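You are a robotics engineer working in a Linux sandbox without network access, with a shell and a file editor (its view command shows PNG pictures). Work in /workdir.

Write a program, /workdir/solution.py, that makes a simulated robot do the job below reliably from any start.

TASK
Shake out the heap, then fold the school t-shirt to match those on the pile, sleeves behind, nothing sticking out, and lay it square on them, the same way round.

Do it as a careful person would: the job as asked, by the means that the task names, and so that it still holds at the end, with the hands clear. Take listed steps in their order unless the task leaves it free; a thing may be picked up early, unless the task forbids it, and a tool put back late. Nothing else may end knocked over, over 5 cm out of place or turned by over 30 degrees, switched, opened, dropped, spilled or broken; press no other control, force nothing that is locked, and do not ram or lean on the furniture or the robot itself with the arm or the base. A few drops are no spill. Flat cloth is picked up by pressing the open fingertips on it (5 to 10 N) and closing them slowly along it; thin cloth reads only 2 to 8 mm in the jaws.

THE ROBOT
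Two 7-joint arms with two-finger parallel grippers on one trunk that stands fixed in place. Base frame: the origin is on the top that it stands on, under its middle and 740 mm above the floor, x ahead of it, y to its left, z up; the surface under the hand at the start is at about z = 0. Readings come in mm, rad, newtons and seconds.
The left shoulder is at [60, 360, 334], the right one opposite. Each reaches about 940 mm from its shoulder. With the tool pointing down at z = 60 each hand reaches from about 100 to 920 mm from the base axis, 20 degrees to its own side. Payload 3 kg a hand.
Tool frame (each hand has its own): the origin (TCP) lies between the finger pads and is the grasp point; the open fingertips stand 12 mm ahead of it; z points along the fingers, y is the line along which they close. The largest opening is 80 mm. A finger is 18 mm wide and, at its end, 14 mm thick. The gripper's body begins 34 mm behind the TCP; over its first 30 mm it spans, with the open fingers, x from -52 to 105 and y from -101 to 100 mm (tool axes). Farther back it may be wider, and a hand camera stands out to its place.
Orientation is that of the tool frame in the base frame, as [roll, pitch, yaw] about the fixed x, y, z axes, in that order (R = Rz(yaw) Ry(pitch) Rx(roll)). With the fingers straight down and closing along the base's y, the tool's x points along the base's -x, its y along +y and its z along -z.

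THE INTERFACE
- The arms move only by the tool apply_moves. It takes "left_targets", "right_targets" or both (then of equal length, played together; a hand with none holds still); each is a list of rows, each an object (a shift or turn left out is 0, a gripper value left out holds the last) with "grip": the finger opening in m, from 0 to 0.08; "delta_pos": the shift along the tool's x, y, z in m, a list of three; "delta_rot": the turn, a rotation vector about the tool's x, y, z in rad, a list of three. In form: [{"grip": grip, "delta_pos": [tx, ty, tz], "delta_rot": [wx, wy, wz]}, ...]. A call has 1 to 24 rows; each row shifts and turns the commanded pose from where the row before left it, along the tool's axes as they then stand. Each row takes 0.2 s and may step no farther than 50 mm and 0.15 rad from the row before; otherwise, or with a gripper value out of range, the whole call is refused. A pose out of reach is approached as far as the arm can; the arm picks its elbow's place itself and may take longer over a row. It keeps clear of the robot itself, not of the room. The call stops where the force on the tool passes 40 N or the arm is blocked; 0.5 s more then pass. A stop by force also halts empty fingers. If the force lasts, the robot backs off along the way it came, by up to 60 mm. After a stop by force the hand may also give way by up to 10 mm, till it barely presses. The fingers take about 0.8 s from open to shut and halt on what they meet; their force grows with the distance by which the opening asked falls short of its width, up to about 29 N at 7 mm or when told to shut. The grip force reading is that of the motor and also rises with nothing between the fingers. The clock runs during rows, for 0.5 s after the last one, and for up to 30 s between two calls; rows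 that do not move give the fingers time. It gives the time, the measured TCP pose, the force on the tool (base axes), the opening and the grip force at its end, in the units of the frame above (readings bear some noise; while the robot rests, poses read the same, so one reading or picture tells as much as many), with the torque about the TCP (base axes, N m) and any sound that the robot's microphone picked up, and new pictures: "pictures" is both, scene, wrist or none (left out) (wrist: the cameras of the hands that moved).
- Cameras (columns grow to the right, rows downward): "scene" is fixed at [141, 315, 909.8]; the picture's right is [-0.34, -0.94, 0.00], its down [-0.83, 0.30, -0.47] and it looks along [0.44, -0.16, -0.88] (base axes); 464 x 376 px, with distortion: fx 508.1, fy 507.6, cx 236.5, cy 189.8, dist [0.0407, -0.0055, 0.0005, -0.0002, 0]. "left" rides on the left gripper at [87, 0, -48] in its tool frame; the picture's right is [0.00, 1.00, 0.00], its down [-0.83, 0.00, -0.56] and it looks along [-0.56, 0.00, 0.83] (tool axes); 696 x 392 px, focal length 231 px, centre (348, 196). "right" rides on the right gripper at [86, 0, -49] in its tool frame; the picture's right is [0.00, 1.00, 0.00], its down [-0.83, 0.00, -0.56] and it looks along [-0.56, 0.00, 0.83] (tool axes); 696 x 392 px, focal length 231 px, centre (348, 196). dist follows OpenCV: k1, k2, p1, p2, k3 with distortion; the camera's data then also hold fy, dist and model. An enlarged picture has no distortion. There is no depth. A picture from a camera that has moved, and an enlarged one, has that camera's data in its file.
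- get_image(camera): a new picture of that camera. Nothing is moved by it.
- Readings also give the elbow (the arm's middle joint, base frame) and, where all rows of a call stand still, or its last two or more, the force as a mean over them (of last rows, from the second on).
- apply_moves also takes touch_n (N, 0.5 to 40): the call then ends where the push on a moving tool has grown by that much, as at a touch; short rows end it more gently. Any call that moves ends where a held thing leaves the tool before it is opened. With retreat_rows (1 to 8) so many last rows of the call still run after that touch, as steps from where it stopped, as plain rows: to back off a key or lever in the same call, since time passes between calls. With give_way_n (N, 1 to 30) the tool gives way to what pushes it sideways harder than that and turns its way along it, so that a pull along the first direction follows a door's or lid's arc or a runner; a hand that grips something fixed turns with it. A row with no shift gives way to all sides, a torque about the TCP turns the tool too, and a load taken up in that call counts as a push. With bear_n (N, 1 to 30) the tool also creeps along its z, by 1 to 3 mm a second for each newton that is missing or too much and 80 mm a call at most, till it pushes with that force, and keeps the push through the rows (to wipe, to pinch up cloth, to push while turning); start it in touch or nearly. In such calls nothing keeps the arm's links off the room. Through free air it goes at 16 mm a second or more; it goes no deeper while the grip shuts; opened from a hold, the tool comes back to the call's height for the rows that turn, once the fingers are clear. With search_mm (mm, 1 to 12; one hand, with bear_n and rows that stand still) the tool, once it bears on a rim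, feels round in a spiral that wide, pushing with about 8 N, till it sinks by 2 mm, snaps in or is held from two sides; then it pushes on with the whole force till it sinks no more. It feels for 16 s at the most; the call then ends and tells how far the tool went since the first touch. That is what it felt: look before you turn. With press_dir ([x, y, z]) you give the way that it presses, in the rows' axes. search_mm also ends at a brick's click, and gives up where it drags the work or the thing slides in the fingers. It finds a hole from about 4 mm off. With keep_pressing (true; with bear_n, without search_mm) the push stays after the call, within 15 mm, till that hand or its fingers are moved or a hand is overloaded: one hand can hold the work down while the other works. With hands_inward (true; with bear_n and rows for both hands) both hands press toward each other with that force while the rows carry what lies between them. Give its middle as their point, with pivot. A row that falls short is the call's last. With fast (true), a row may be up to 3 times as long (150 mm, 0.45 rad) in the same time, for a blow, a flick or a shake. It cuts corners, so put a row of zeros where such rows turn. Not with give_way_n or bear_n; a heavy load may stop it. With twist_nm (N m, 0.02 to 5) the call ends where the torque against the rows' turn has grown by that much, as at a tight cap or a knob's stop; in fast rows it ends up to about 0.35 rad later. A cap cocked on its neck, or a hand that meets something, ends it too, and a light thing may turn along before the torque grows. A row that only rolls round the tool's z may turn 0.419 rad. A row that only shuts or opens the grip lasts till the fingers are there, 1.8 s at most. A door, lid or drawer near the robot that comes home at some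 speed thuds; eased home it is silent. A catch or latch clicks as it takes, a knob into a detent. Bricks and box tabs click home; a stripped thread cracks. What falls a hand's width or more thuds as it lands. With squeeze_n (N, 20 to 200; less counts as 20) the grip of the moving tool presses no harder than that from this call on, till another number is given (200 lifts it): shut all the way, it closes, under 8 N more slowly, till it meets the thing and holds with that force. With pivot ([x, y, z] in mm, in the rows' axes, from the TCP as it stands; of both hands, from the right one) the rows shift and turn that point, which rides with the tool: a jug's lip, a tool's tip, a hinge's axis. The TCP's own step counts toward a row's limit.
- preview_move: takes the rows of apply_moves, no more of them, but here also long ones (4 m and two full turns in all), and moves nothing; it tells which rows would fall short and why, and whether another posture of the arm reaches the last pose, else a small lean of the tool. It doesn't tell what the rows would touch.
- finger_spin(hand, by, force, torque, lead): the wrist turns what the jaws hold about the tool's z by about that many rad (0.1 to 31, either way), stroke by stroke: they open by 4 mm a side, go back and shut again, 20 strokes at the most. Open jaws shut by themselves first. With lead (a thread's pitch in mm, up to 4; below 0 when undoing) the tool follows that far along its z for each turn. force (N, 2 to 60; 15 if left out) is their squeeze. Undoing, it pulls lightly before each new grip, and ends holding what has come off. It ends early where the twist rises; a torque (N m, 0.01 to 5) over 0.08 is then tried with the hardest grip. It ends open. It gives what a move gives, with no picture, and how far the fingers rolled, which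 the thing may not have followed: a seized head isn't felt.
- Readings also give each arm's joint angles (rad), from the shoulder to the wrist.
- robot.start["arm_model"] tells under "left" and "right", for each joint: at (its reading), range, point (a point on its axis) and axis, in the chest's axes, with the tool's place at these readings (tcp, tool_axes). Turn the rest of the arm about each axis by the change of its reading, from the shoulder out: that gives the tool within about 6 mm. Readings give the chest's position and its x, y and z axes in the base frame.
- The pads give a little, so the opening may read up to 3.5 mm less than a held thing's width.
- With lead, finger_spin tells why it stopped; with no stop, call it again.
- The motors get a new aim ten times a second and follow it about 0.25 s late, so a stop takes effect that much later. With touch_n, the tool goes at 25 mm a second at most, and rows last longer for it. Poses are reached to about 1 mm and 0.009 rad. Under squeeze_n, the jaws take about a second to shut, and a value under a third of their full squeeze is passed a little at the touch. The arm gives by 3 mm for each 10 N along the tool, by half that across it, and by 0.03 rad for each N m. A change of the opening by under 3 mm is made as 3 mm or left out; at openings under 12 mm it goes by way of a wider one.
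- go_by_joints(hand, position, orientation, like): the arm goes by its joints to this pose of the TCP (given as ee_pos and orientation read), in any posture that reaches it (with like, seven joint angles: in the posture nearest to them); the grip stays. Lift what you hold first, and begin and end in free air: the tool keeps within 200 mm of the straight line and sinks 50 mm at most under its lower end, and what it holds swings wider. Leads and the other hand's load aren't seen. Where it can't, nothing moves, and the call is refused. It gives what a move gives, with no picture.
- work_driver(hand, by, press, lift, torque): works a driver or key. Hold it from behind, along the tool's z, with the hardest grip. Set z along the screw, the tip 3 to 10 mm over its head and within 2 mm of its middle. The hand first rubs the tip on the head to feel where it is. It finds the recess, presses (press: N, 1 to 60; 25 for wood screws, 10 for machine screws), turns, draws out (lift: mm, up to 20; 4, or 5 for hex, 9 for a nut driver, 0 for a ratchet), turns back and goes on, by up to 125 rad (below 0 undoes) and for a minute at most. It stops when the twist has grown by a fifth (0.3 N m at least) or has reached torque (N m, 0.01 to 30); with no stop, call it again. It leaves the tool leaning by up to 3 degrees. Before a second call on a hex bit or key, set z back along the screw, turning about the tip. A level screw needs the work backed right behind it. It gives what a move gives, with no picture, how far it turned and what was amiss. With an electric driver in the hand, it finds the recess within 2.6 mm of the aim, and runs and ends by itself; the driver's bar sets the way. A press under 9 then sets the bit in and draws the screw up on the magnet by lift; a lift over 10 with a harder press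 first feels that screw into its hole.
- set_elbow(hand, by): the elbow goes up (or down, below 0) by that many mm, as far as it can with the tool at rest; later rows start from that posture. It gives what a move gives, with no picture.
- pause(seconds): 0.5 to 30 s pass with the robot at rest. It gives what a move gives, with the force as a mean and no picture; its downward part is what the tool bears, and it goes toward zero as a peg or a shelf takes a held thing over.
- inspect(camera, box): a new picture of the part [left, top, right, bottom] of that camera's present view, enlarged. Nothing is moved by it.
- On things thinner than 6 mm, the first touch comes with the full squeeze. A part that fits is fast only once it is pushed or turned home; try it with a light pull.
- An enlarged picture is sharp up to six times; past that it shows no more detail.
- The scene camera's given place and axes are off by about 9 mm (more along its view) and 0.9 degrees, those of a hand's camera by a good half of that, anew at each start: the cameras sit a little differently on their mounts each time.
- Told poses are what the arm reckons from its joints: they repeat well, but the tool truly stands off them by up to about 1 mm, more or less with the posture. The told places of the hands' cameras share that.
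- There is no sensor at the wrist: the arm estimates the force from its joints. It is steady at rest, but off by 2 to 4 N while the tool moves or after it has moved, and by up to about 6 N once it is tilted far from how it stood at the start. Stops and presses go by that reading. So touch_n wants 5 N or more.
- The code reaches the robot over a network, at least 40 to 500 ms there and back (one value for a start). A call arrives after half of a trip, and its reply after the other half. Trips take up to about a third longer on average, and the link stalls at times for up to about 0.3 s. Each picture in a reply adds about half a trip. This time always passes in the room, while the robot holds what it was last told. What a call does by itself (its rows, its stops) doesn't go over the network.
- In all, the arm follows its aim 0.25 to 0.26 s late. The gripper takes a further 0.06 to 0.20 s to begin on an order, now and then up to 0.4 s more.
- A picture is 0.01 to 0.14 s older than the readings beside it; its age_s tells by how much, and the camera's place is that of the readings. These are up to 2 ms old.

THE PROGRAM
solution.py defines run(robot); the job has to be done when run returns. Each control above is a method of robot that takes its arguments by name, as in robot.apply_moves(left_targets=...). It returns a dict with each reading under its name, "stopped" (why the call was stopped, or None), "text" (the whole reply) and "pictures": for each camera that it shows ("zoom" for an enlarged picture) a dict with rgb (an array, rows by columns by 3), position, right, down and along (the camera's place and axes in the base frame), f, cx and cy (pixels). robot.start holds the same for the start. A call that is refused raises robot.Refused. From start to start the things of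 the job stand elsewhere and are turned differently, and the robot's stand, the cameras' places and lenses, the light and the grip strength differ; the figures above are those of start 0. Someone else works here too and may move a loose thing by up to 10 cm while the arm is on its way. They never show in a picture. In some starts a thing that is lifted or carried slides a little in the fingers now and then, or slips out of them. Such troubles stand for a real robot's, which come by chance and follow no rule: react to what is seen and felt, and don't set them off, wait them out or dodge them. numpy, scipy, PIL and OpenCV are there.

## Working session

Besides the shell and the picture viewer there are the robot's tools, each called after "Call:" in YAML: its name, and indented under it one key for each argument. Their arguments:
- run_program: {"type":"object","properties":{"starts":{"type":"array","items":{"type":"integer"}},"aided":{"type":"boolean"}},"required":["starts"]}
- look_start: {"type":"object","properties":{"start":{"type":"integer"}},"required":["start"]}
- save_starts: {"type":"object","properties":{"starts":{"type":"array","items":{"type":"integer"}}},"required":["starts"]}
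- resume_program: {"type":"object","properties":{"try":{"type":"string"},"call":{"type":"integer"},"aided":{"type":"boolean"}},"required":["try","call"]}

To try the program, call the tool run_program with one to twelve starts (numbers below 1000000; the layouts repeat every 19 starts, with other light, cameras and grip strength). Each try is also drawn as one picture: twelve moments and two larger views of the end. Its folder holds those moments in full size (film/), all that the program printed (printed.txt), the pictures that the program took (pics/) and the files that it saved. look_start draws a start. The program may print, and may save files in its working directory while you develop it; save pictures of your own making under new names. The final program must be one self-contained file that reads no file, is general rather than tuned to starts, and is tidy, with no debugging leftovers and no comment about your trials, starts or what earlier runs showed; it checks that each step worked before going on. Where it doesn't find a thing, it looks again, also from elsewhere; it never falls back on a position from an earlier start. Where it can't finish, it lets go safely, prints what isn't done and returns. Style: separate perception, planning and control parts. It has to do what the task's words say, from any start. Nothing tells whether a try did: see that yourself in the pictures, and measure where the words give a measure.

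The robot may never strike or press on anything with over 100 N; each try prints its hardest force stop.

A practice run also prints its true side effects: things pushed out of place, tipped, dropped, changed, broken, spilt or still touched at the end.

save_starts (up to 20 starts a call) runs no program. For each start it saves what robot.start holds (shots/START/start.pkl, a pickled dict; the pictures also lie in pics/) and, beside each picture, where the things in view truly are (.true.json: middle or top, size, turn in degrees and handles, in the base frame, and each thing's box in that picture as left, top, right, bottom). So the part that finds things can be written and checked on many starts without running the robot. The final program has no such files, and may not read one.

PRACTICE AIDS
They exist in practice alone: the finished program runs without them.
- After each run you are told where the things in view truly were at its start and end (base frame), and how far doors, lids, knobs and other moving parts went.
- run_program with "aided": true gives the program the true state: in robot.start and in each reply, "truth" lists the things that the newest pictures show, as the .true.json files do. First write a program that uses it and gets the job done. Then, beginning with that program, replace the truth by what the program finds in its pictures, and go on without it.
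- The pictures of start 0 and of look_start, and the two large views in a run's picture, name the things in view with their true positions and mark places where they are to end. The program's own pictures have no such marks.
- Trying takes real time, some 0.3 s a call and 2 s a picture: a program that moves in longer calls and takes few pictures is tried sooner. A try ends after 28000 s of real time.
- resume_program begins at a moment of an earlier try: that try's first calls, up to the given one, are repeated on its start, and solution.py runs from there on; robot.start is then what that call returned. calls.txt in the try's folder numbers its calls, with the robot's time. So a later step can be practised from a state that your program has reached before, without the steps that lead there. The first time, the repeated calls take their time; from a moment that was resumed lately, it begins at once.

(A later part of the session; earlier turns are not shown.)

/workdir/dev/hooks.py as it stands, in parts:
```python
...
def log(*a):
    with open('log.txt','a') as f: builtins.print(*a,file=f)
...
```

Call:
run_program:
  starts: [95,97,98,89,90,91,92,94,103,104,105,107]
  aided: true

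```text
start 95: the program ran to its end; ended at 309 s after 128 calls; force stops 0; side effects: none; picture: runs/056_start95/film.png
truly, at the start (base frame, mm): blue school t-shirt middle [547.0, 330.0, 32.0], its own corners (two of the hem, then the upper outer ends) [[473.0, 358.0, 1.0], [543.0, 336.0, 1.0], [553.0, 220.0, 1.0], [528.0, 423.0, 1.0]], the middle of its top edge [615.0, 276.0, 5.0], 21% lying open; dial middle [800.0, -140.0, 208.0], turned to 0.0 degrees (shut 0.0, open 355.0); kitchen timer middle [800.0, -140.0, 177.0], turned 0.0 degrees
truly, at the end (base frame, mm): blue school t-shirt middle [411.0, -35.0, 12.0], its own corners (two of the hem, then the upper outer ends) [[386.0, 207.0, 5.0], [410.0, 112.0, 2.0], [426.0, -74.0, 20.0], [489.0, 22.0, 3.0]], the middle of its top edge [426.0, -224.0, 29.0], 34% lying open; folded school t-shirt middle [316.0, -461.0, 39.0], turned -98.0 degrees; folded school t-shirt middle [315.0, -463.0, 18.0], turned -101.0 degrees; laundry board middle [314.0, -458.0, 4.0], turned -100.0 degrees
truly, parts that move: dial turns from 0 (shut) to 355 (open) degrees: 0 at the start, 0 to 0 on the way, 0 at the end; gadget drawer slides from 0 (shut) to 390 (open) mm: 0 at the start, 0 to 0 on the way, 0 at the end
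Looking again: a hand fell short of its way
Not done: the shirt is not folded and on the pile

start 97: the program ran to its end; ended at 342 s after 149 calls; force stops 0; side effects: none; picture: runs/056_start97/film.png
truly, at the start (base frame, mm): blue school t-shirt middle [411.0, 501.0, 32.0], its own corners (two of the hem, then the upper outer ends) [[341.0, 464.0, 1.0], [404.0, 501.0, 1.0], [496.0, 430.0, 1.0], [330.0, 549.0, 1.0]], the middle of its top edge [497.0, 514.0, 5.0], 20% lying open; dial middle [750.0, 10.0, 208.0], turned to 0.0 degrees (shut 0.0, open 355.0); kitchen timer middle [750.0, 10.0, 177.0], turned 0.0 degrees; empty can middle [920.0, 50.0, 219.0], turned 0.0 degrees; kitchen scale middle [780.0, -250.0, 169.0], turned 0.0 degrees; gadget drawer middle [910.0, -95.0, -4.0], slid to 0.0 (shut 0.0, open 390.0); kitchen scale tare button middle [835.0, -336.0, 179.0], slid to -0.0 (shut 0.0, open 2.0)
truly, at the end (base frame, mm): blue school t-shirt middle [299.0, -270.0, 57.0], its own corners (two of the hem, then the upper outer ends) [[376.0, -154.0, 10.0], [384.0, -289.0, 51.0], [327.0, -406.0, 54.0], [313.0, -237.0, 62.0]], the middle of its top edge [391.0, -289.0, 51.0], 34% lying open
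truly, parts that move: dial turns from 0 (shut) to 355 (open) degrees: 0 at the start, 0 to 0 on the way, 0 at the end; gadget drawer slides from 0 (shut) to 390 (open) mm: 0 at the start, 0 to 0 on the way, 0 at the end; kitchen scale tare button slides from 0 (shut) to 2 (open) mm: -0 at the start, -0 to -0 on the way, -0 at the end; tub drawer slides from 0 (shut) to 390 (open) mm: 0 at the start, 0 to 0 on the way, 0 at the end
Not done: the shirt is not folded

start 98: the program ran to its end; ended at 264 s after 126 calls; force stops 0; side effects: school tee is still touched; picture: runs/056_start98/film.png
truly, at the start (base frame, mm): blue school t-shirt middle [470.0, 476.0, 32.0], its own corners (two of the hem, then the upper outer ends) [[391.0, 470.0, 1.0], [463.0, 480.0, 1.0], [521.0, 378.0, 1.0], [414.0, 552.0, 1.0]], the middle of its top edge [554.0, 455.0, 5.0], 21% lying open; dial middle [750.0, 10.0, 208.0], turned to 0.0 degrees (shut 0.0, open 355.0); kitchen timer middle [750.0, 10.0, 177.0], turned 0.0 degrees; kitchen scale middle [780.0, -250.0, 169.0], turned 0.0 degrees; empty can middle [920.0, 50.0, 219.0], turned 0.0 degrees
truly, at the end (base frame, mm): blue school t-shirt middle [190.0, -332.0, 69.0], its own corners (two of the hem, then the upper outer ends) [[222.0, -283.0, 86.0], [227.0, -269.0, 52.0], [192.0, -403.0, 78.0], [183.0, -348.0, 78.0]], the middle of its top edge [271.0, -340.0, 54.0], 16% lying open
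truly, parts that move: dial turns from 0 (shut) to 355 (open) degrees: 0 at the start, 0 to 0 on the way, 0 at the end; gadget drawer slides from 0 (shut) to 390 (open) mm: 0 at the start, 0 to 0 on the way, 0 at the end; tub drawer slides from 0 (shut) to 390 (open) mm: 0 at the start, 0 to 0 on the way, 0 at the end
Looking again: a hand fell short of its way
Not done: the shirt is not folded

start 89: the program ran to its end; ended at 352 s after 132 calls; force stops 0; side effects: none; picture: runs/056_start89/film.png
truly, at the start (base frame, mm): blue school t-shirt middle [479.0, 456.0, 32.0], its own corners (two of the hem, then the upper outer ends) [[400.0, 466.0, 1.0], [473.0, 461.0, 1.0], [510.0, 351.0, 1.0], [438.0, 542.0, 1.0]], the middle of its top edge [557.0, 419.0, 5.0], 20% lying open; dial middle [750.0, -40.0, 208.0], turned to 0.0 degrees (shut 0.0, open 355.0); kitchen timer middle [750.0, -40.0, 177.0], turned 0.0 degrees; empty can middle [920.0, 0.0, 219.0], turned 0.0 degrees
truly, at the end (base frame, mm): blue school t-shirt middle [295.0, -352.0, 64.0], its own corners (two of the hem, then the upper outer ends) [[377.0, -346.0, 60.0], [342.0, -399.0, 58.0], [284.0, -456.0, 69.0], [320.0, -285.0, 60.0]], the middle of its top edge [386.0, -384.0, 52.0], 27% lying open
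truly, parts that move: dial turns from 0 (shut) to 355 (open) degrees: 0 at the start, 0 to 0 on the way, 0 at the end; gadget drawer slides from 0 (shut) to 390 (open) mm: 0 at the start, 0 to 0 on the way, 0 at the end; tub drawer slides from 0 (shut) to 390 (open) mm: 0 at the start, 0 to 0 on the way, 0 at the end
Done: the shirt lies folded on the pile.

start 90: the program ran to its end; ended at 334 s after 133 calls; force stops 0; side effects: none; picture: runs/056_start90/film.png
truly, at the start (base frame, mm): blue school t-shirt middle [555.0, 362.0, 32.0], its own corners (two of the hem, then the upper outer ends) [[475.0, 361.0, 1.0], [548.0, 366.0, 1.0], [599.0, 261.0, 1.0], [503.0, 441.0, 1.0]], the middle of its top edge [637.0, 335.0, 5.0], 21% lying open; dial middle [800.0, -140.0, 208.0], turned to 0.0 degrees (shut 0.0, open 355.0); kitchen timer middle [800.0, -140.0, 177.0], turned 0.0 degrees
truly, at the end (base frame, mm): blue school t-shirt middle [307.0, -435.0, 66.0], its own corners (two of the hem, then the upper outer ends) [[387.0, -447.0, 58.0], [349.0, -479.0, 73.0], [336.0, -447.0, 61.0], [300.0, -434.0, 71.0]], the middle of its top edge [388.0, -492.0, 51.0], 26% lying open; folded school t-shirt middle [318.0, -439.0, 39.0], turned -119.0 degrees; folded school t-shirt middle [316.0, -430.0, 18.0], turned -122.0 degrees
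truly, parts that move: dial turns from 0 (shut) to 355 (open) degrees: 0 at the start, 0 to 0 on the way, 0 at the end; gadget drawer slides from 0 (shut) to 390 (open) mm: 0 at the start, 0 to 0 on the way, 0 at the end
Not done: off the pile's middle

start 91: the program ran to its end; ended at 344 s after 153 calls; force stops 0; side effects: none; picture: runs/056_start91/film.png
truly, at the start (base frame, mm): blue school t-shirt middle [494.0, 278.0, 32.0], its own corners (two of the hem, then the upper outer ends) [[416.0, 291.0, 1.0], [488.0, 283.0, 1.0], [521.0, 171.0, 1.0], [457.0, 365.0, 1.0]], the middle of its top edge [571.0, 238.0, 5.0], 20% lying open; dial middle [750.0, -190.0, 208.0], turned to 0.0 degrees (shut 0.0, open 355.0); kitchen timer middle [750.0, -190.0, 177.0], turned 0.0 degrees; empty can middle [920.0, -150.0, 219.0], turned 0.0 degrees
truly, at the end (base frame, mm): blue school t-shirt middle [381.0, -105.0, 15.0], its own corners (two of the hem, then the upper outer ends) [[395.0, 41.0, 4.0], [453.0, -4.0, 2.0], [390.0, -145.0, 15.0], [359.0, 45.0, 35.0]], the middle of its top edge [461.0, -184.0, 12.0], 33% lying open; folded school t-shirt middle [307.0, -518.0, 39.0], turned -80.0 degrees; folded school t-shirt middle [307.0, -508.0, 18.0], turned -83.0 degrees; laundry board middle [304.0, -515.0, 4.0], turned -81.0 degrees
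truly, parts that move: dial turns from 0 (shut) to 355 (open) degrees: 0 at the start, 0 to 0 on the way, 0 at the end; kitchen scale tare button slides from 0 (shut) to 2 (open) mm: -0 at the start, -0 to -0 on the way, -0 at the end; gadget drawer slides from 0 (shut) to 390 (open) mm: 0 at the start, 0 to 0 on the way, 0 at the end; tub drawer slides from 0 (shut) to 390 (open) mm: 0 at the start, 0 to 0 on the way, 0 at the end
Looking again: a hand fell short of its way
Not done: the shirt is not folded and on the pile

start 92: the program ran to its end; ended at 374 s after 143 calls; force stops 0; side effects: none; picture: runs/056_start92/film.png
truly, at the start (base frame, mm): blue school t-shirt middle [557.0, 304.0, 32.0], its own corners (two of the hem, then the upper outer ends) [[479.0, 316.0, 1.0], [551.0, 309.0, 1.0], [585.0, 198.0, 1.0], [519.0, 391.0, 1.0]], the middle of its top edge [634.0, 265.0, 5.0], 21% lying open; dial middle [800.0, -140.0, 208.0], turned to 0.0 degrees (shut 0.0, open 355.0); kitchen timer middle [800.0, -140.0, 177.0], turned 0.0 degrees
truly, at the end (base frame, mm): blue school t-shirt middle [383.0, 89.0, 23.0], its own corners (two of the hem, then the upper outer ends) [[415.0, 110.0, 49.0], [378.0, 55.0, 42.0], [381.0, 98.0, 11.0], [404.0, 148.0, 24.0]], the middle of its top edge [437.0, 62.0, 23.0], 17% lying open; folded school t-shirt middle [315.0, -460.0, 39.0], turned -97.0 degrees; folded school t-shirt middle [313.0, -463.0, 18.0], turned -100.0 degrees; laundry board middle [312.0, -457.0, 4.0], turned -99.0 degrees
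truly, parts that move: dial turns from 0 (shut) to 355 (open) degrees: 0 at the start, 0 to 0 on the way, 0 at the end; gadget drawer slides from 0 (shut) to 390 (open) mm: 0 at the start, 0 to 0 on the way, 0 at the end
Looking again: a hand fell short of its way
Looking again: no cloth between the fingers
Not done: the shirt is not folded and on the pile

start 94: the program ran to its end; ended at 300 s after 125 calls; force stops 0; side effects: none; picture: runs/056_start94/film.png
truly, at the start (base frame, mm): blue school t-shirt middle [537.0, 302.0, 32.0], its own corners (two of the hem, then the upper outer ends) [[458.0, 302.0, 1.0], [531.0, 306.0, 1.0], [582.0, 201.0, 1.0], [487.0, 382.0, 1.0]], the middle of its top edge [620.0, 275.0, 5.0], 21% lying open; dial middle [800.0, -140.0, 208.0], turned to 0.0 degrees (shut 0.0, open 355.0); kitchen timer middle [800.0, -140.0, 177.0], turned 0.0 degrees
truly, at the end (base frame, mm): blue school t-shirt middle [306.0, -412.0, 65.0], its own corners (two of the hem, then the upper outer ends) [[376.0, -370.0, 66.0], [378.0, -440.0, 75.0], [342.0, -392.0, 79.0], [305.0, -378.0, 58.0]], the middle of its top edge [389.0, -416.0, 51.0], 24% lying open; folded school t-shirt middle [315.0, -414.0, 39.0], turned -84.0 degrees; folded school t-shirt middle [315.0, -407.0, 18.0], turned -87.0 degrees
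truly, parts that move: dial turns from 0 (shut) to 355 (open) degrees: 0 at the start, 0 to 0 on the way, 0 at the end; gadget drawer slides from 0 (shut) to 390 (open) mm: 0 at the start, 0 to 0 on the way, 0 at the end
Done: the shirt lies folded on the pile.

start 103: the program ran to its end; ended at 378 s after 149 calls; force stops 0; side effects: none; picture: runs/056_start103/film.png
truly, at the start (base frame, mm): blue school t-shirt middle [502.0, 271.0, 32.0], its own corners (two of the hem, then the upper outer ends) [[423.0, 277.0, 1.0], [496.0, 275.0, 1.0], [537.0, 166.0, 1.0], [459.0, 355.0, 1.0]], the middle of its top edge [582.0, 237.0, 5.0], 21% lying open; dial middle [750.0, -190.0, 208.0], turned to 0.0 degrees (shut 0.0, open 355.0); kitchen timer middle [750.0, -190.0, 177.0], turned 0.0 degrees
truly, at the end (base frame, mm): blue school t-shirt middle [408.0, -180.0, 19.0], its own corners (two of the hem, then the upper outer ends) [[339.0, -188.0, 31.0], [382.0, -223.0, 16.0], [436.0, -236.0, 11.0], [394.0, -231.0, 5.0]], the middle of its top edge [370.0, -190.0, 31.0], 22% lying open; folded school t-shirt middle [306.0, -486.0, 39.0], turned -64.0 degrees; folded school t-shirt middle [303.0, -486.0, 18.0], turned -67.0 degrees; laundry board middle [302.0, -485.0, 4.0], turned -65.0 degrees
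truly, parts that move: dial turns from 0 (shut) to 355 (open) degrees: 0 at the start, 0 to 0 on the way, 0 at the end; gadget drawer slides from 0 (shut) to 390 (open) mm: 0 at the start, 0 to 0 on the way, 0 at the end; tub drawer slides from 0 (shut) to 390 (open) mm: 0 at the start, 0 to 0 on the way, 0 at the end
Looking again: a hand fell short of its way
Not done: the shirt is not folded and on the pile

start 104: the program ran to its end; ended at 338 s after 121 calls; force stops 0; side effects: none; picture: runs/056_start104/film.png
truly, at the start (base frame, mm): blue school t-shirt middle [543.0, 379.0, 32.0], its own corners (two of the hem, then the upper outer ends) [[465.0, 365.0, 1.0], [536.0, 381.0, 1.0], [603.0, 286.0, 1.0], [480.0, 449.0, 1.0]], the middle of its top edge [629.0, 366.0, 5.0], 21% lying open; dial middle [800.0, -90.0, 208.0], turned to 0.0 degrees (shut 0.0, open 355.0); kitchen timer middle [800.0, -90.0, 177.0], turned 0.0 degrees; empty can middle [970.0, -50.0, 219.0], turned 0.0 degrees
truly, at the end (base frame, mm): blue school t-shirt middle [340.0, -366.0, 64.0], its own corners (two of the hem, then the upper outer ends) [[419.0, -312.0, 60.0], [398.0, -412.0, 66.0], [381.0, -360.0, 54.0], [340.0, -302.0, 66.0]], the middle of its top edge [459.0, -370.0, 39.0], 29% lying open
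truly, parts that move: dial turns from 0 (shut) to 355 (open) degrees: 0 at the start, 0 to 0 on the way, 0 at the end; gadget drawer slides from 0 (shut) to 390 (open) mm: 0 at the start, 0 to 0 on the way, 0 at the end; tub drawer slides from 0 (shut) to 390 (open) mm: 0 at the start, 0 to 0 on the way, 0 at the end
Not done: over the pile's edge, off the pile's middle

start 105: the program ran to its end; ended at 276 s after 125 calls; force stops 0; side effects: none; picture: runs/056_start105/film.png
truly, at the start (base frame, mm): blue school t-shirt middle [490.0, 439.0, 32.0], its own corners (two of the hem, then the upper outer ends) [[414.0, 462.0, 1.0], [485.0, 444.0, 1.0], [502.0, 329.0, 1.0], [465.0, 530.0, 1.0]], the middle of its top edge [561.0, 388.0, 5.0], 21% lying open; dial middle [800.0, -40.0, 208.0], turned to 0.0 degrees (shut 0.0, open 355.0); kitchen timer middle [800.0, -40.0, 177.0], turned 0.0 degrees; empty can middle [970.0, 0.0, 219.0], turned 0.0 degrees
truly, at the end (base frame, mm): blue school t-shirt middle [312.0, -332.0, 64.0], its own corners (two of the hem, then the upper outer ends) [[394.0, -249.0, 72.0], [380.0, -377.0, 60.0], [361.0, -350.0, 57.0], [316.0, -349.0, 64.0]], the middle of its top edge [393.0, -379.0, 51.0], 26% lying open
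truly, parts that move: dial turns from 0 (shut) to 355 (open) degrees: 0 at the start, 0 to 0 on the way, 0 at the end; gadget drawer slides from 0 (shut) to 390 (open) mm: 0 at the start, 0 to 0 on the way, 0 at the end; tub drawer slides from 0 (shut) to 390 (open) mm: 0 at the start, 0 to 0 on the way, 0 at the end
Not done: over the pile's edge, off the pile's middle

start 107: the program ran to its end; ended at 361 s after 135 calls; force stops 1, the hardest at 40 N; side effects: none; picture: runs/056_start107/film.png
truly, at the start (base frame, mm): blue school t-shirt middle [495.0, 309.0, 32.0], its own corners (two of the hem, then the upper outer ends) [[416.0, 304.0, 1.0], [488.0, 313.0, 1.0], [545.0, 211.0, 1.0], [439.0, 385.0, 1.0]], the middle of its top edge [579.0, 287.0, 5.0], 20% lying open; dial middle [750.0, -190.0, 208.0], turned to 0.0 degrees (shut 0.0, open 355.0); kitchen timer middle [750.0, -190.0, 177.0], turned 0.0 degrees
truly, at the end (base frame, mm): blue school t-shirt middle [289.0, -472.0, 66.0], its own corners (two of the hem, then the upper outer ends) [[361.0, -473.0, 55.0], [324.0, -439.0, 51.0], [323.0, -509.0, 60.0], [283.0, -498.0, 70.0]], the middle of its top edge [403.0, -511.0, 51.0], 28% lying open; folded school t-shirt middle [302.0, -493.0, 39.0], turned -99.0 degrees; folded school t-shirt middle [300.0, -494.0, 18.0], turned -102.0 degrees; laundry board middle [300.0, -489.0, 4.0], turned -101.0 degrees
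truly, parts that move: dial turns from 0 (shut) to 355 (open) degrees: 0 at the start, 0 to 0 on the way, 0 at the end; gadget drawer slides from 0 (shut) to 390 (open) mm: 0 at the start, 0 to 0 on the way, 0 at the end; tub drawer slides from 0 (shut) to 390 (open) mm: 0 at the start, 0 to 0 on the way, 0 at the end
Not done: off the pile's middle, turned
```

```bash
cd /workdir; cat > tmp/sm.sh <<'EOF'
R=$1; for d in runs/${R}_start*; do echo "== ${d##*start} $(grep VAR\  $d/log.txt) | $(grep "^LOOK" $d/log.txt | sed "s/.*t=\([0-9]*\) after \['*\([a-z]*\).*/\2/" | tr '\n' ' ')"; grep -E "${2:-PACKET|HANGING|LAID|OPENED|ONPILE|PRINT|SWEEP}" $d/log.txt | awk '!/PACKET/ || !/-1[234]\.[0-9] +[012]\.[0-9]\] fill 0.9[5-7] (\[\]|False)/' | cut -c1-170; done
EOF
bash tmp/sm.sh 056 'PACKET|HANGING|LAID|OPENED|ONPILE|PRINT'; for k in 95 98 91 92 103; do echo == $k; grep -B4 "PRINT Looking" runs/056_start$k/log.txt | cut -c1-420; done
```

```text
== 103 VAR SLEEVE 30.0 RELEASE 0 |   shake ends hem hem shoulders fold fold fold fold fold 
   PACKET [455.   35.1] 5.3 [227.4 175.2] excess 9 disc [-2.5  5.1] fill 0.96 []
PRINT Looking again: a hand fell short of its way
PRINT Not done: the shirt is not folded and on the pile
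== 104 VAR SLEEVE 30.0 RELEASE 2 |   shake ends shoulders fold fold fold fold stack 
   PACKET [462.1  65.2] 5.5 [221.3 189.1] excess 8 disc [-6.5 -0.2] fill 0.97 []
   HANGING H0[-98  38 253] H1[-106  -41  252] S2[-99   6 228] S3[-117   50  182] N[-80  -5 244] C[-121   -3  188] top 274.0
   LAID H0[45 38 89] H1[ 33 -42  84] S2[44  6 62] S3[-10  56  63] N[62 -8 87] C[-13  -2  68] top 113.0
   OPENED H0[54 38 88] H1[ 33 -41  82] S2[44  7 59] S3[-12  56  63] N[72 -8 80] C[-13  -2  67] top 111.0
   ONPILE H0[85 55 60] H1[ 66 -46  66] S2[48  6 54] S3[ 6 63 66] N[126  -2  39] C[ 7 -1 64] top 88.0
   PACKET [ 342.7 -366.8] 0.9 [231.8 196.5] excess 9 disc [14.7 -0.7] fill 0.96 []
PRINT Not done: over the pile's edge, off the pile's middle
== 105 VAR SLEEVE 30.0 RELEASE 0 |   shake ends shoulders fold fold fold fold stack 
   PACKET [ 320.4 -320.9] -3.3 [215.2 178.8] excess 4 disc [-13.4   2. ] fill 0.96 False
   PACKET [485.2  65.9] 5.0 [219.7 191.5] excess 7 disc [-11.3 -17.3] fill 0.96 []
   HANGING H0[-99  74 246] H1[-106  -49  250] S2[-121  -27  233] S3[-132  -27  203] N[-95 -26 238] C[-119  -10  187] top 276.0
   LAID H0[44 74 84] H1[ 39 -50  84] S2[ 38 -27  60] S3[ -3 -26  65] N[ 60 -28  76] C[-11  -9  66] top 112.0
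   OPENED H0[53 72 83] H1[ 39 -50  82] S2[ 41 -27  57] S3[ -5 -26  65] N[ 68 -30  63] C[-11  -9  66] top 110.0
   ONPILE H0[69 76 72] H1[ 63 -53  60] S2[ 42 -27  57] S3[ -3 -28  64] N[ 76 -54  51] C[ -8 -12  64] top 96.0
   PACKET [ 317.2 -331.5] -7.3 [208.  204.8] excess 8 disc [ -4.8 -13.5] fill 0.93 []
PRINT Not done: over the pile's edge, off the pile's middle
== 107 VAR SLEEVE 30.0 RELEASE 2 |   shake ends shoulders shoulders fold fold fold fold stack 
   PACKET [447.3 -31.6] 11.1 [237.2 185.1] excess 9 disc [ 1.7 -5.7] fill 0.94 []
   HANGING H0[-114   26  248] H1[19 54 51] S2[-84 -17 186] S3[-116  -22  182] N[-91   5 253] C[-108   18  168] top 288.0
   LAID H0[55 25 58] H1[15 55 50] S2[ 25 -14  58] S3[-15 -11  70] N[69  2 80] C[-17  16  69] top 112.0
   OPENED H0[56 27 55] H1[14 55 50] S2[ 24 -13  59] S3[-17 -10  69] N[77  3 73] C[-20  17  69] top 109.0
   ONPILE H0[57 27 55] H1[15 55 51] S2[ 25 -14  60] S3[-17 -10  70] N[104  -4  51] C[-15  17  66] top 102.0
   PACKET [ 300.3 -484.5] -16.8 [231.7 190.7] excess 8 disc [ 20.1 -10.8] fill 0.92 []
PRINT Not done: off the pile's middle, turned
== 89 VAR SLEEVE 0.0 RELEASE 0 |   shake ends shoulders shoulders fold fold fold fold stack 
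   PACKET [422.4   4.5] -11.4 [232.8 189.8] excess 10 disc [3.7 8.2] fill 0.94 []
   HANGING H0[-87  25 265] H1[-92 -41 251] S2[-107 -107  219] S3[-84  59 193] N[-58  -1 241] C[-98  -6 193] top 281.0
   LAID H0[40 24 90] H1[ 38 -42  75] S2[  14 -110   68] S3[ 5 64 59] N[68 -4 79] C[-7 -6 67] top 114.0
   OPENED H0[45 22 89] H1[ 38 -41  74] S2[  11 -110   70] S3[ 3 64 60] N[75 -5 74] C[-8 -6 67] top 110.0
   ONPILE H0[75 20 60] H1[ 54 -41  58] S2[  13 -110   69] S3[ 4 64 60] N[ 93 -15  52] C[-3 -7 64] top 92.0
   PACKET [ 303.2 -353.7] -12.2 [219.2 189.9] excess 11 disc [1.3 7.8] fill 0.95 []
PRINT Done: the shirt lies folded on the pile.
== 90 VAR SLEEVE 30.0 RELEASE 1 |   shake ends hem shoulders fold fold fold fold stack 
   PACKET [ 319.8 -435.1] -29.0 [211.3 175.3] excess 4 disc [-13.    1.8] fill 0.96 False
   PACKET [484.5  32.2] 1.2 [210.5 191.3] excess 14 disc [5.5 3.2] fill 0.96 ['something sticks out']
   HANGING H0[-86  26 238] H1[-106  -22  239] S2[-106   -7  207] S3[-127  -12  182] N[-89 -14 240] C[-114  -10  183] top 269.0
   LAID H0[50 28 85] H1[ 28 -23  84] S2[20 -3 61] S3[-18  -9  71] N[ 46 -17  91] C[-16  -6  70] top 121.0
   OPENED H0[65 21 58] H1[ 47 -24  73] S2[20 -3 61] S3[-17 -10  71] N[ 87 -17  51] C[-11  -7  66] top 97.0
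   ONPILE H0[65 22 58] H1[ 47 -24  73] S2[20 -3 61] S3[-18  -9  71] N[ 87 -17  51] C[-11  -6  66] top 97.0
   PACKET [ 316.3 -436.6] -31.0 [206.5 193.2] excess 6 disc [9.7 6.5] fill 0.95 []
PRINT Not done: off the pile's middle
== 91 VAR SLEEVE 30.0 RELEASE 1 |   shake ends sleeves hem shoulders fold fold fold fold fold 
   PACKET [451.2  47.9] 2.3 [229.7 191.4] excess 10 disc [8.6 4.3] fill 0.95 []
PRINT Looking again: a hand fell short of its way
PRINT Not done: the shirt is not folded and on the pile
== 92 VAR SLEEVE 0.0 RELEASE 1 |   shake ends hem shoulders fold fold fold fold fold 
   PACKET [496.8  38.4] 0.5 [233.4 194.7] excess 2 disc [-12.6   9.5] fill 0.97 []
PRINT Looking again: a hand fell short of its way
PRINT Looking again: no cloth between the fingers
PRINT Not done: the shirt is not folded and on the pile
== 94 VAR SLEEVE 0.0 RELEASE 1 |   shake ends shoulders fold fold fold fold stack 
   PACKET [494.7  51.4] -1.5 [221.6 185.6] excess 7 disc [-4.2  1.9] fill 0.96 []
   HANGING H0[-98  40 244] H1[-103  -35  259] S2[-121   21  247] S3[-119   41  199] N[-89 -11 226] C[-117    5  193] top 270.0
   LAID H0[44 40 83] H1[ 37 -33  95] S2[22 19 77] S3[-4 38 57] N[58 -8 71] C[-10   3  68] top 111.0
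   OPENED H0[68 38 66] H1[ 63 -32  75] S2[32 19 79] S3[-4 37 58] N[76 -9 51] C[-6  3 65] top 96.0
   ONPILE H0[68 38 66] H1[ 63 -32  75] S2[32 19 79] S3[-4 37 58] N[76 -9 51] C[-6  3 65] top 96.0
   PACKET [ 309.9 -413.2] 3.0 [207.8 185.4] excess 7 disc [4.6 1.3] fill 0.97 []
PRINT Done: the shirt lies folded on the pile.
== 95 VAR SLEEVE 0.0 RELEASE 2 |   shake ends shoulders fold fold fold fold fold 
   PACKET [475.   57.6] 6.9 [219.4 194.1] excess 8 disc [-12.9  -9.6] fill 0.96 []
   PACKET [ 312.9 -461.2] -8.5 [213.9 177.4] excess 5 disc [-13.    1.7] fill 0.96 []
PRINT Looking again: a hand fell short of its way
PRINT Not done: the shirt is not folded and on the pile
== 97 VAR SLEEVE 0.0 RELEASE 2 |   shake ends shoulders shoulders hem shoulders fold fold fold fold stack 
   PACKET [440.6  35.2] 1.0 [237.7 221.2] excess 8 disc [ 1.4 16. ] fill 0.88 ['width']
   HANGING H0[ 27 165   9] H1[65 36 51] S2[-106  -70  225] S3[-91  91 170] N[-79  37 237] C[-84  38 145] top 281.0
   LAID H0[ 27 166  10] H1[65 36 51] S2[ 40 -87  55] S3[-15  70  62] N[74 38 55] C[-22  37  59] top 105.0
   OPENED H0[ 27 166  10] H1[65 36 51] S2[ 38 -87  55] S3[-16  70  62] N[72 37 51] C[-22  36  58] top 104.0
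   ONPILE H0[ 27 166  10] H1[65 36 51] S2[ 35 -91  54] S3[-16  71  62] N[72 37 51] C[-22  36  57] top 94.0
PRINT Not done: the shirt is not folded
== 98 VAR SLEEVE 0.0 RELEASE 0 |   shake ends shoulders fold fold fold fold 
   PACKET [ 284.3 -310.1] 17.0 [213.3 178.2] excess 5 disc [-14.    1.8] fill 0.97 False
   PACKET [441.8  69.9] 1.4 [223.5 190.8] excess 4 disc [ 8.7 -0.1] fill 0.95 []
PRINT Looking again: a hand fell short of its way
PRINT Not done: the shirt is not folded
== 95
#102 apply  t=238/849 l:[537 140  97] F[1 0 1] w79.9 q r:[554  -8  99] F[ 0 -1  2] w79.9 q 
#103 apply  t=240/853 l:[537 141  29] F[-1  0  1] w79.9 q r:[554  -8  28] F[-1  1  2] w79.9 q 
#104 apply ['bear_n'] t=244/883 l:[499 135  22] F[ 1 -2  8] w10.6 q r:[517 -12  22] F[0 2 8] w9.2 q 
#105 apply  t=249/924 l:[ 355 -342  249] F[ 0 -6  0] w9.6 q[ 0.9  0.8  0.4  1.3 -0.2  1.1 -0.4] r:[ 332 -508  253] F[0 7 1] w8.6 q[-0.7 -0.6  0.2  2.9  0.3  1.  -2.2]  left hand out of reach, approached as far as the arm can: row 21 (row 21: the arm would meet the other arm; short by 21.0 mm and 0.017 rad)
PRINT Looking again: a hand fell short of its way
== 98
   PREVIEW False {'left': [163.19, -267.94, 217.52, -1.28, -0.67, -0.51], 'right': [206.35, -409.33, 217.52, 1.86, 0.12, 0.16]}
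    every row is in reach
   PREVIEW True {'left': [163.19, -267.94, 217.52, -1.28, -0.51, -0.79], 'right': [206.35, -409.33, 217.52, 1.86, 0.23, 0.33]}
#119 apply  t=251/1012 l:[ 190 -261  251] F[-4 -2  1] w9.2 q[ 0.1  0.7  1.3  2.1 -0.   0.5 -0.3] r:[ 224 -404  251] F[2 2 0] w9.5 q[-0.1 -0.8 -0.4  3.  -0.   1.5 -2.1]  left hand out of reach, approached as far as the arm can: row 6 (row 6: the arm would meet the other arm; short by 11.0 mm and 0.087 rad)
PRINT Looking again: a hand fell short of its way
== 91
#130 apply  t=287/950 l:[523 125  97] F[ 1 -2  0] w79.9 q r:[528 -21 100] F[0 0 3] w79.7 q 
#131 apply  t=288/955 l:[524 124  29] F[ 0 -2  0] w79.9 q r:[531 -23  28] F[ 0 -1  2] w75.6 q 
#132 apply ['bear_n'] t=293/988 l:[486 123  21] F[ 2 -3  7] w9.4 q r:[492 -24  20] F[-2  0  5] w7.4 q 
#133 apply  t=296/1021 l:[ 373 -246  259] F[ 0 -5  2] w9.1 q[ 0.7  0.5  0.4  1.6 -0.   1.  -0.3] r:[ 385 -410  261] F[0 1 2] w7.2 q[-0.6 -0.5  0.4  2.7  0.4  1.1 -2.2]  left hand out of reach, approached as far as the arm can: row 17 (row 17: the arm would meet the other arm; short by 22.0 mm and 0.017 rad)
PRINT Looking again: a hand fell short of its way
== 92
#115 apply  t=298/905 l:[573 115  97] F[1 1 1] w79.8 q r:[577 -38  97] F[-1  0  0] w80.0 q 
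#116 apply  t=300/911 l:[574 115  29] F[ 1 -1  0] w79.8 q r:[574 -35  29] F[-2  0 -1] w80.0 q 
#117 apply ['bear_n'] t=304/936 l:[535 113  21] F[2 0 7] w7.4 q r:[536 -34  20] F[1 0 7] w9.5 q 
#118 apply  t=309/973 l:[ 359 -340  265] F[ 0 -5  0] w6.9 q[ 0.9  0.7  0.4  1.2 -0.2  1.1 -0.4] r:[ 331 -510  264] F[1 7 0] w9.5 q[-0.9 -0.7  0.3  2.8  0.4  1.1 -2.3]  left hand out of reach, approached as far as the arm can: row 21 (row 21: the arm would meet the other arm; short by 22.0 mm and 0.017 rad)
PRINT Looking again: a hand fell short of its way
--
#134 apply  t=353/1147 l:[412 -36  31] F[ 2 -1  0] w39.9 q 
#135 apply  t=354/1158 l:[412 -35 106] F[ 1  1 -1] w40.0 q 
#136 apply  t=356/1164 l:[417 -46  24] F[-1  2  8] w40.2 q 
#137 apply ['bear_n'] t=359/1188 l:[410 -29  24] F[ 0 -1  6] w0.0 q 
PRINT Looking again: no cloth between the fingers
== 103
#126 apply  t=309/1019 l:[523 110  98] F[-1  1  2] w79.8 q r:[535 -26  97] F[-4 -1  0] w79.6 q 
#127 apply  t=311/1028 l:[523 108  29] F[0 2 2] w79.8 q r:[535 -24  29] F[-1 -4  1] w76.8 q 
#128 apply ['bear_n'] t=315/1058 l:[485 104  20] F[-2  3  4] w8.8 q r:[497 -27  23] F[ 2 -1  8] w8.4 q 
#129 apply  t=318/1094 l:[ 372 -206  257] F[ 0 -1  0] w8.6 q[ 0.6  0.4  0.4  1.8  0.1  0.9 -0.3] r:[ 410 -340  260] F[-3 -1  2] w8.4 q[-0.4 -0.5  0.4  2.7  0.4  1.  -2.1]  left hand out of reach, approached as far as the arm can: row 15 (row 15: the arm would meet the other arm; short by 12.0 mm and 0.0 rad)
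PRINT Looking again: a hand fell short of its way
```

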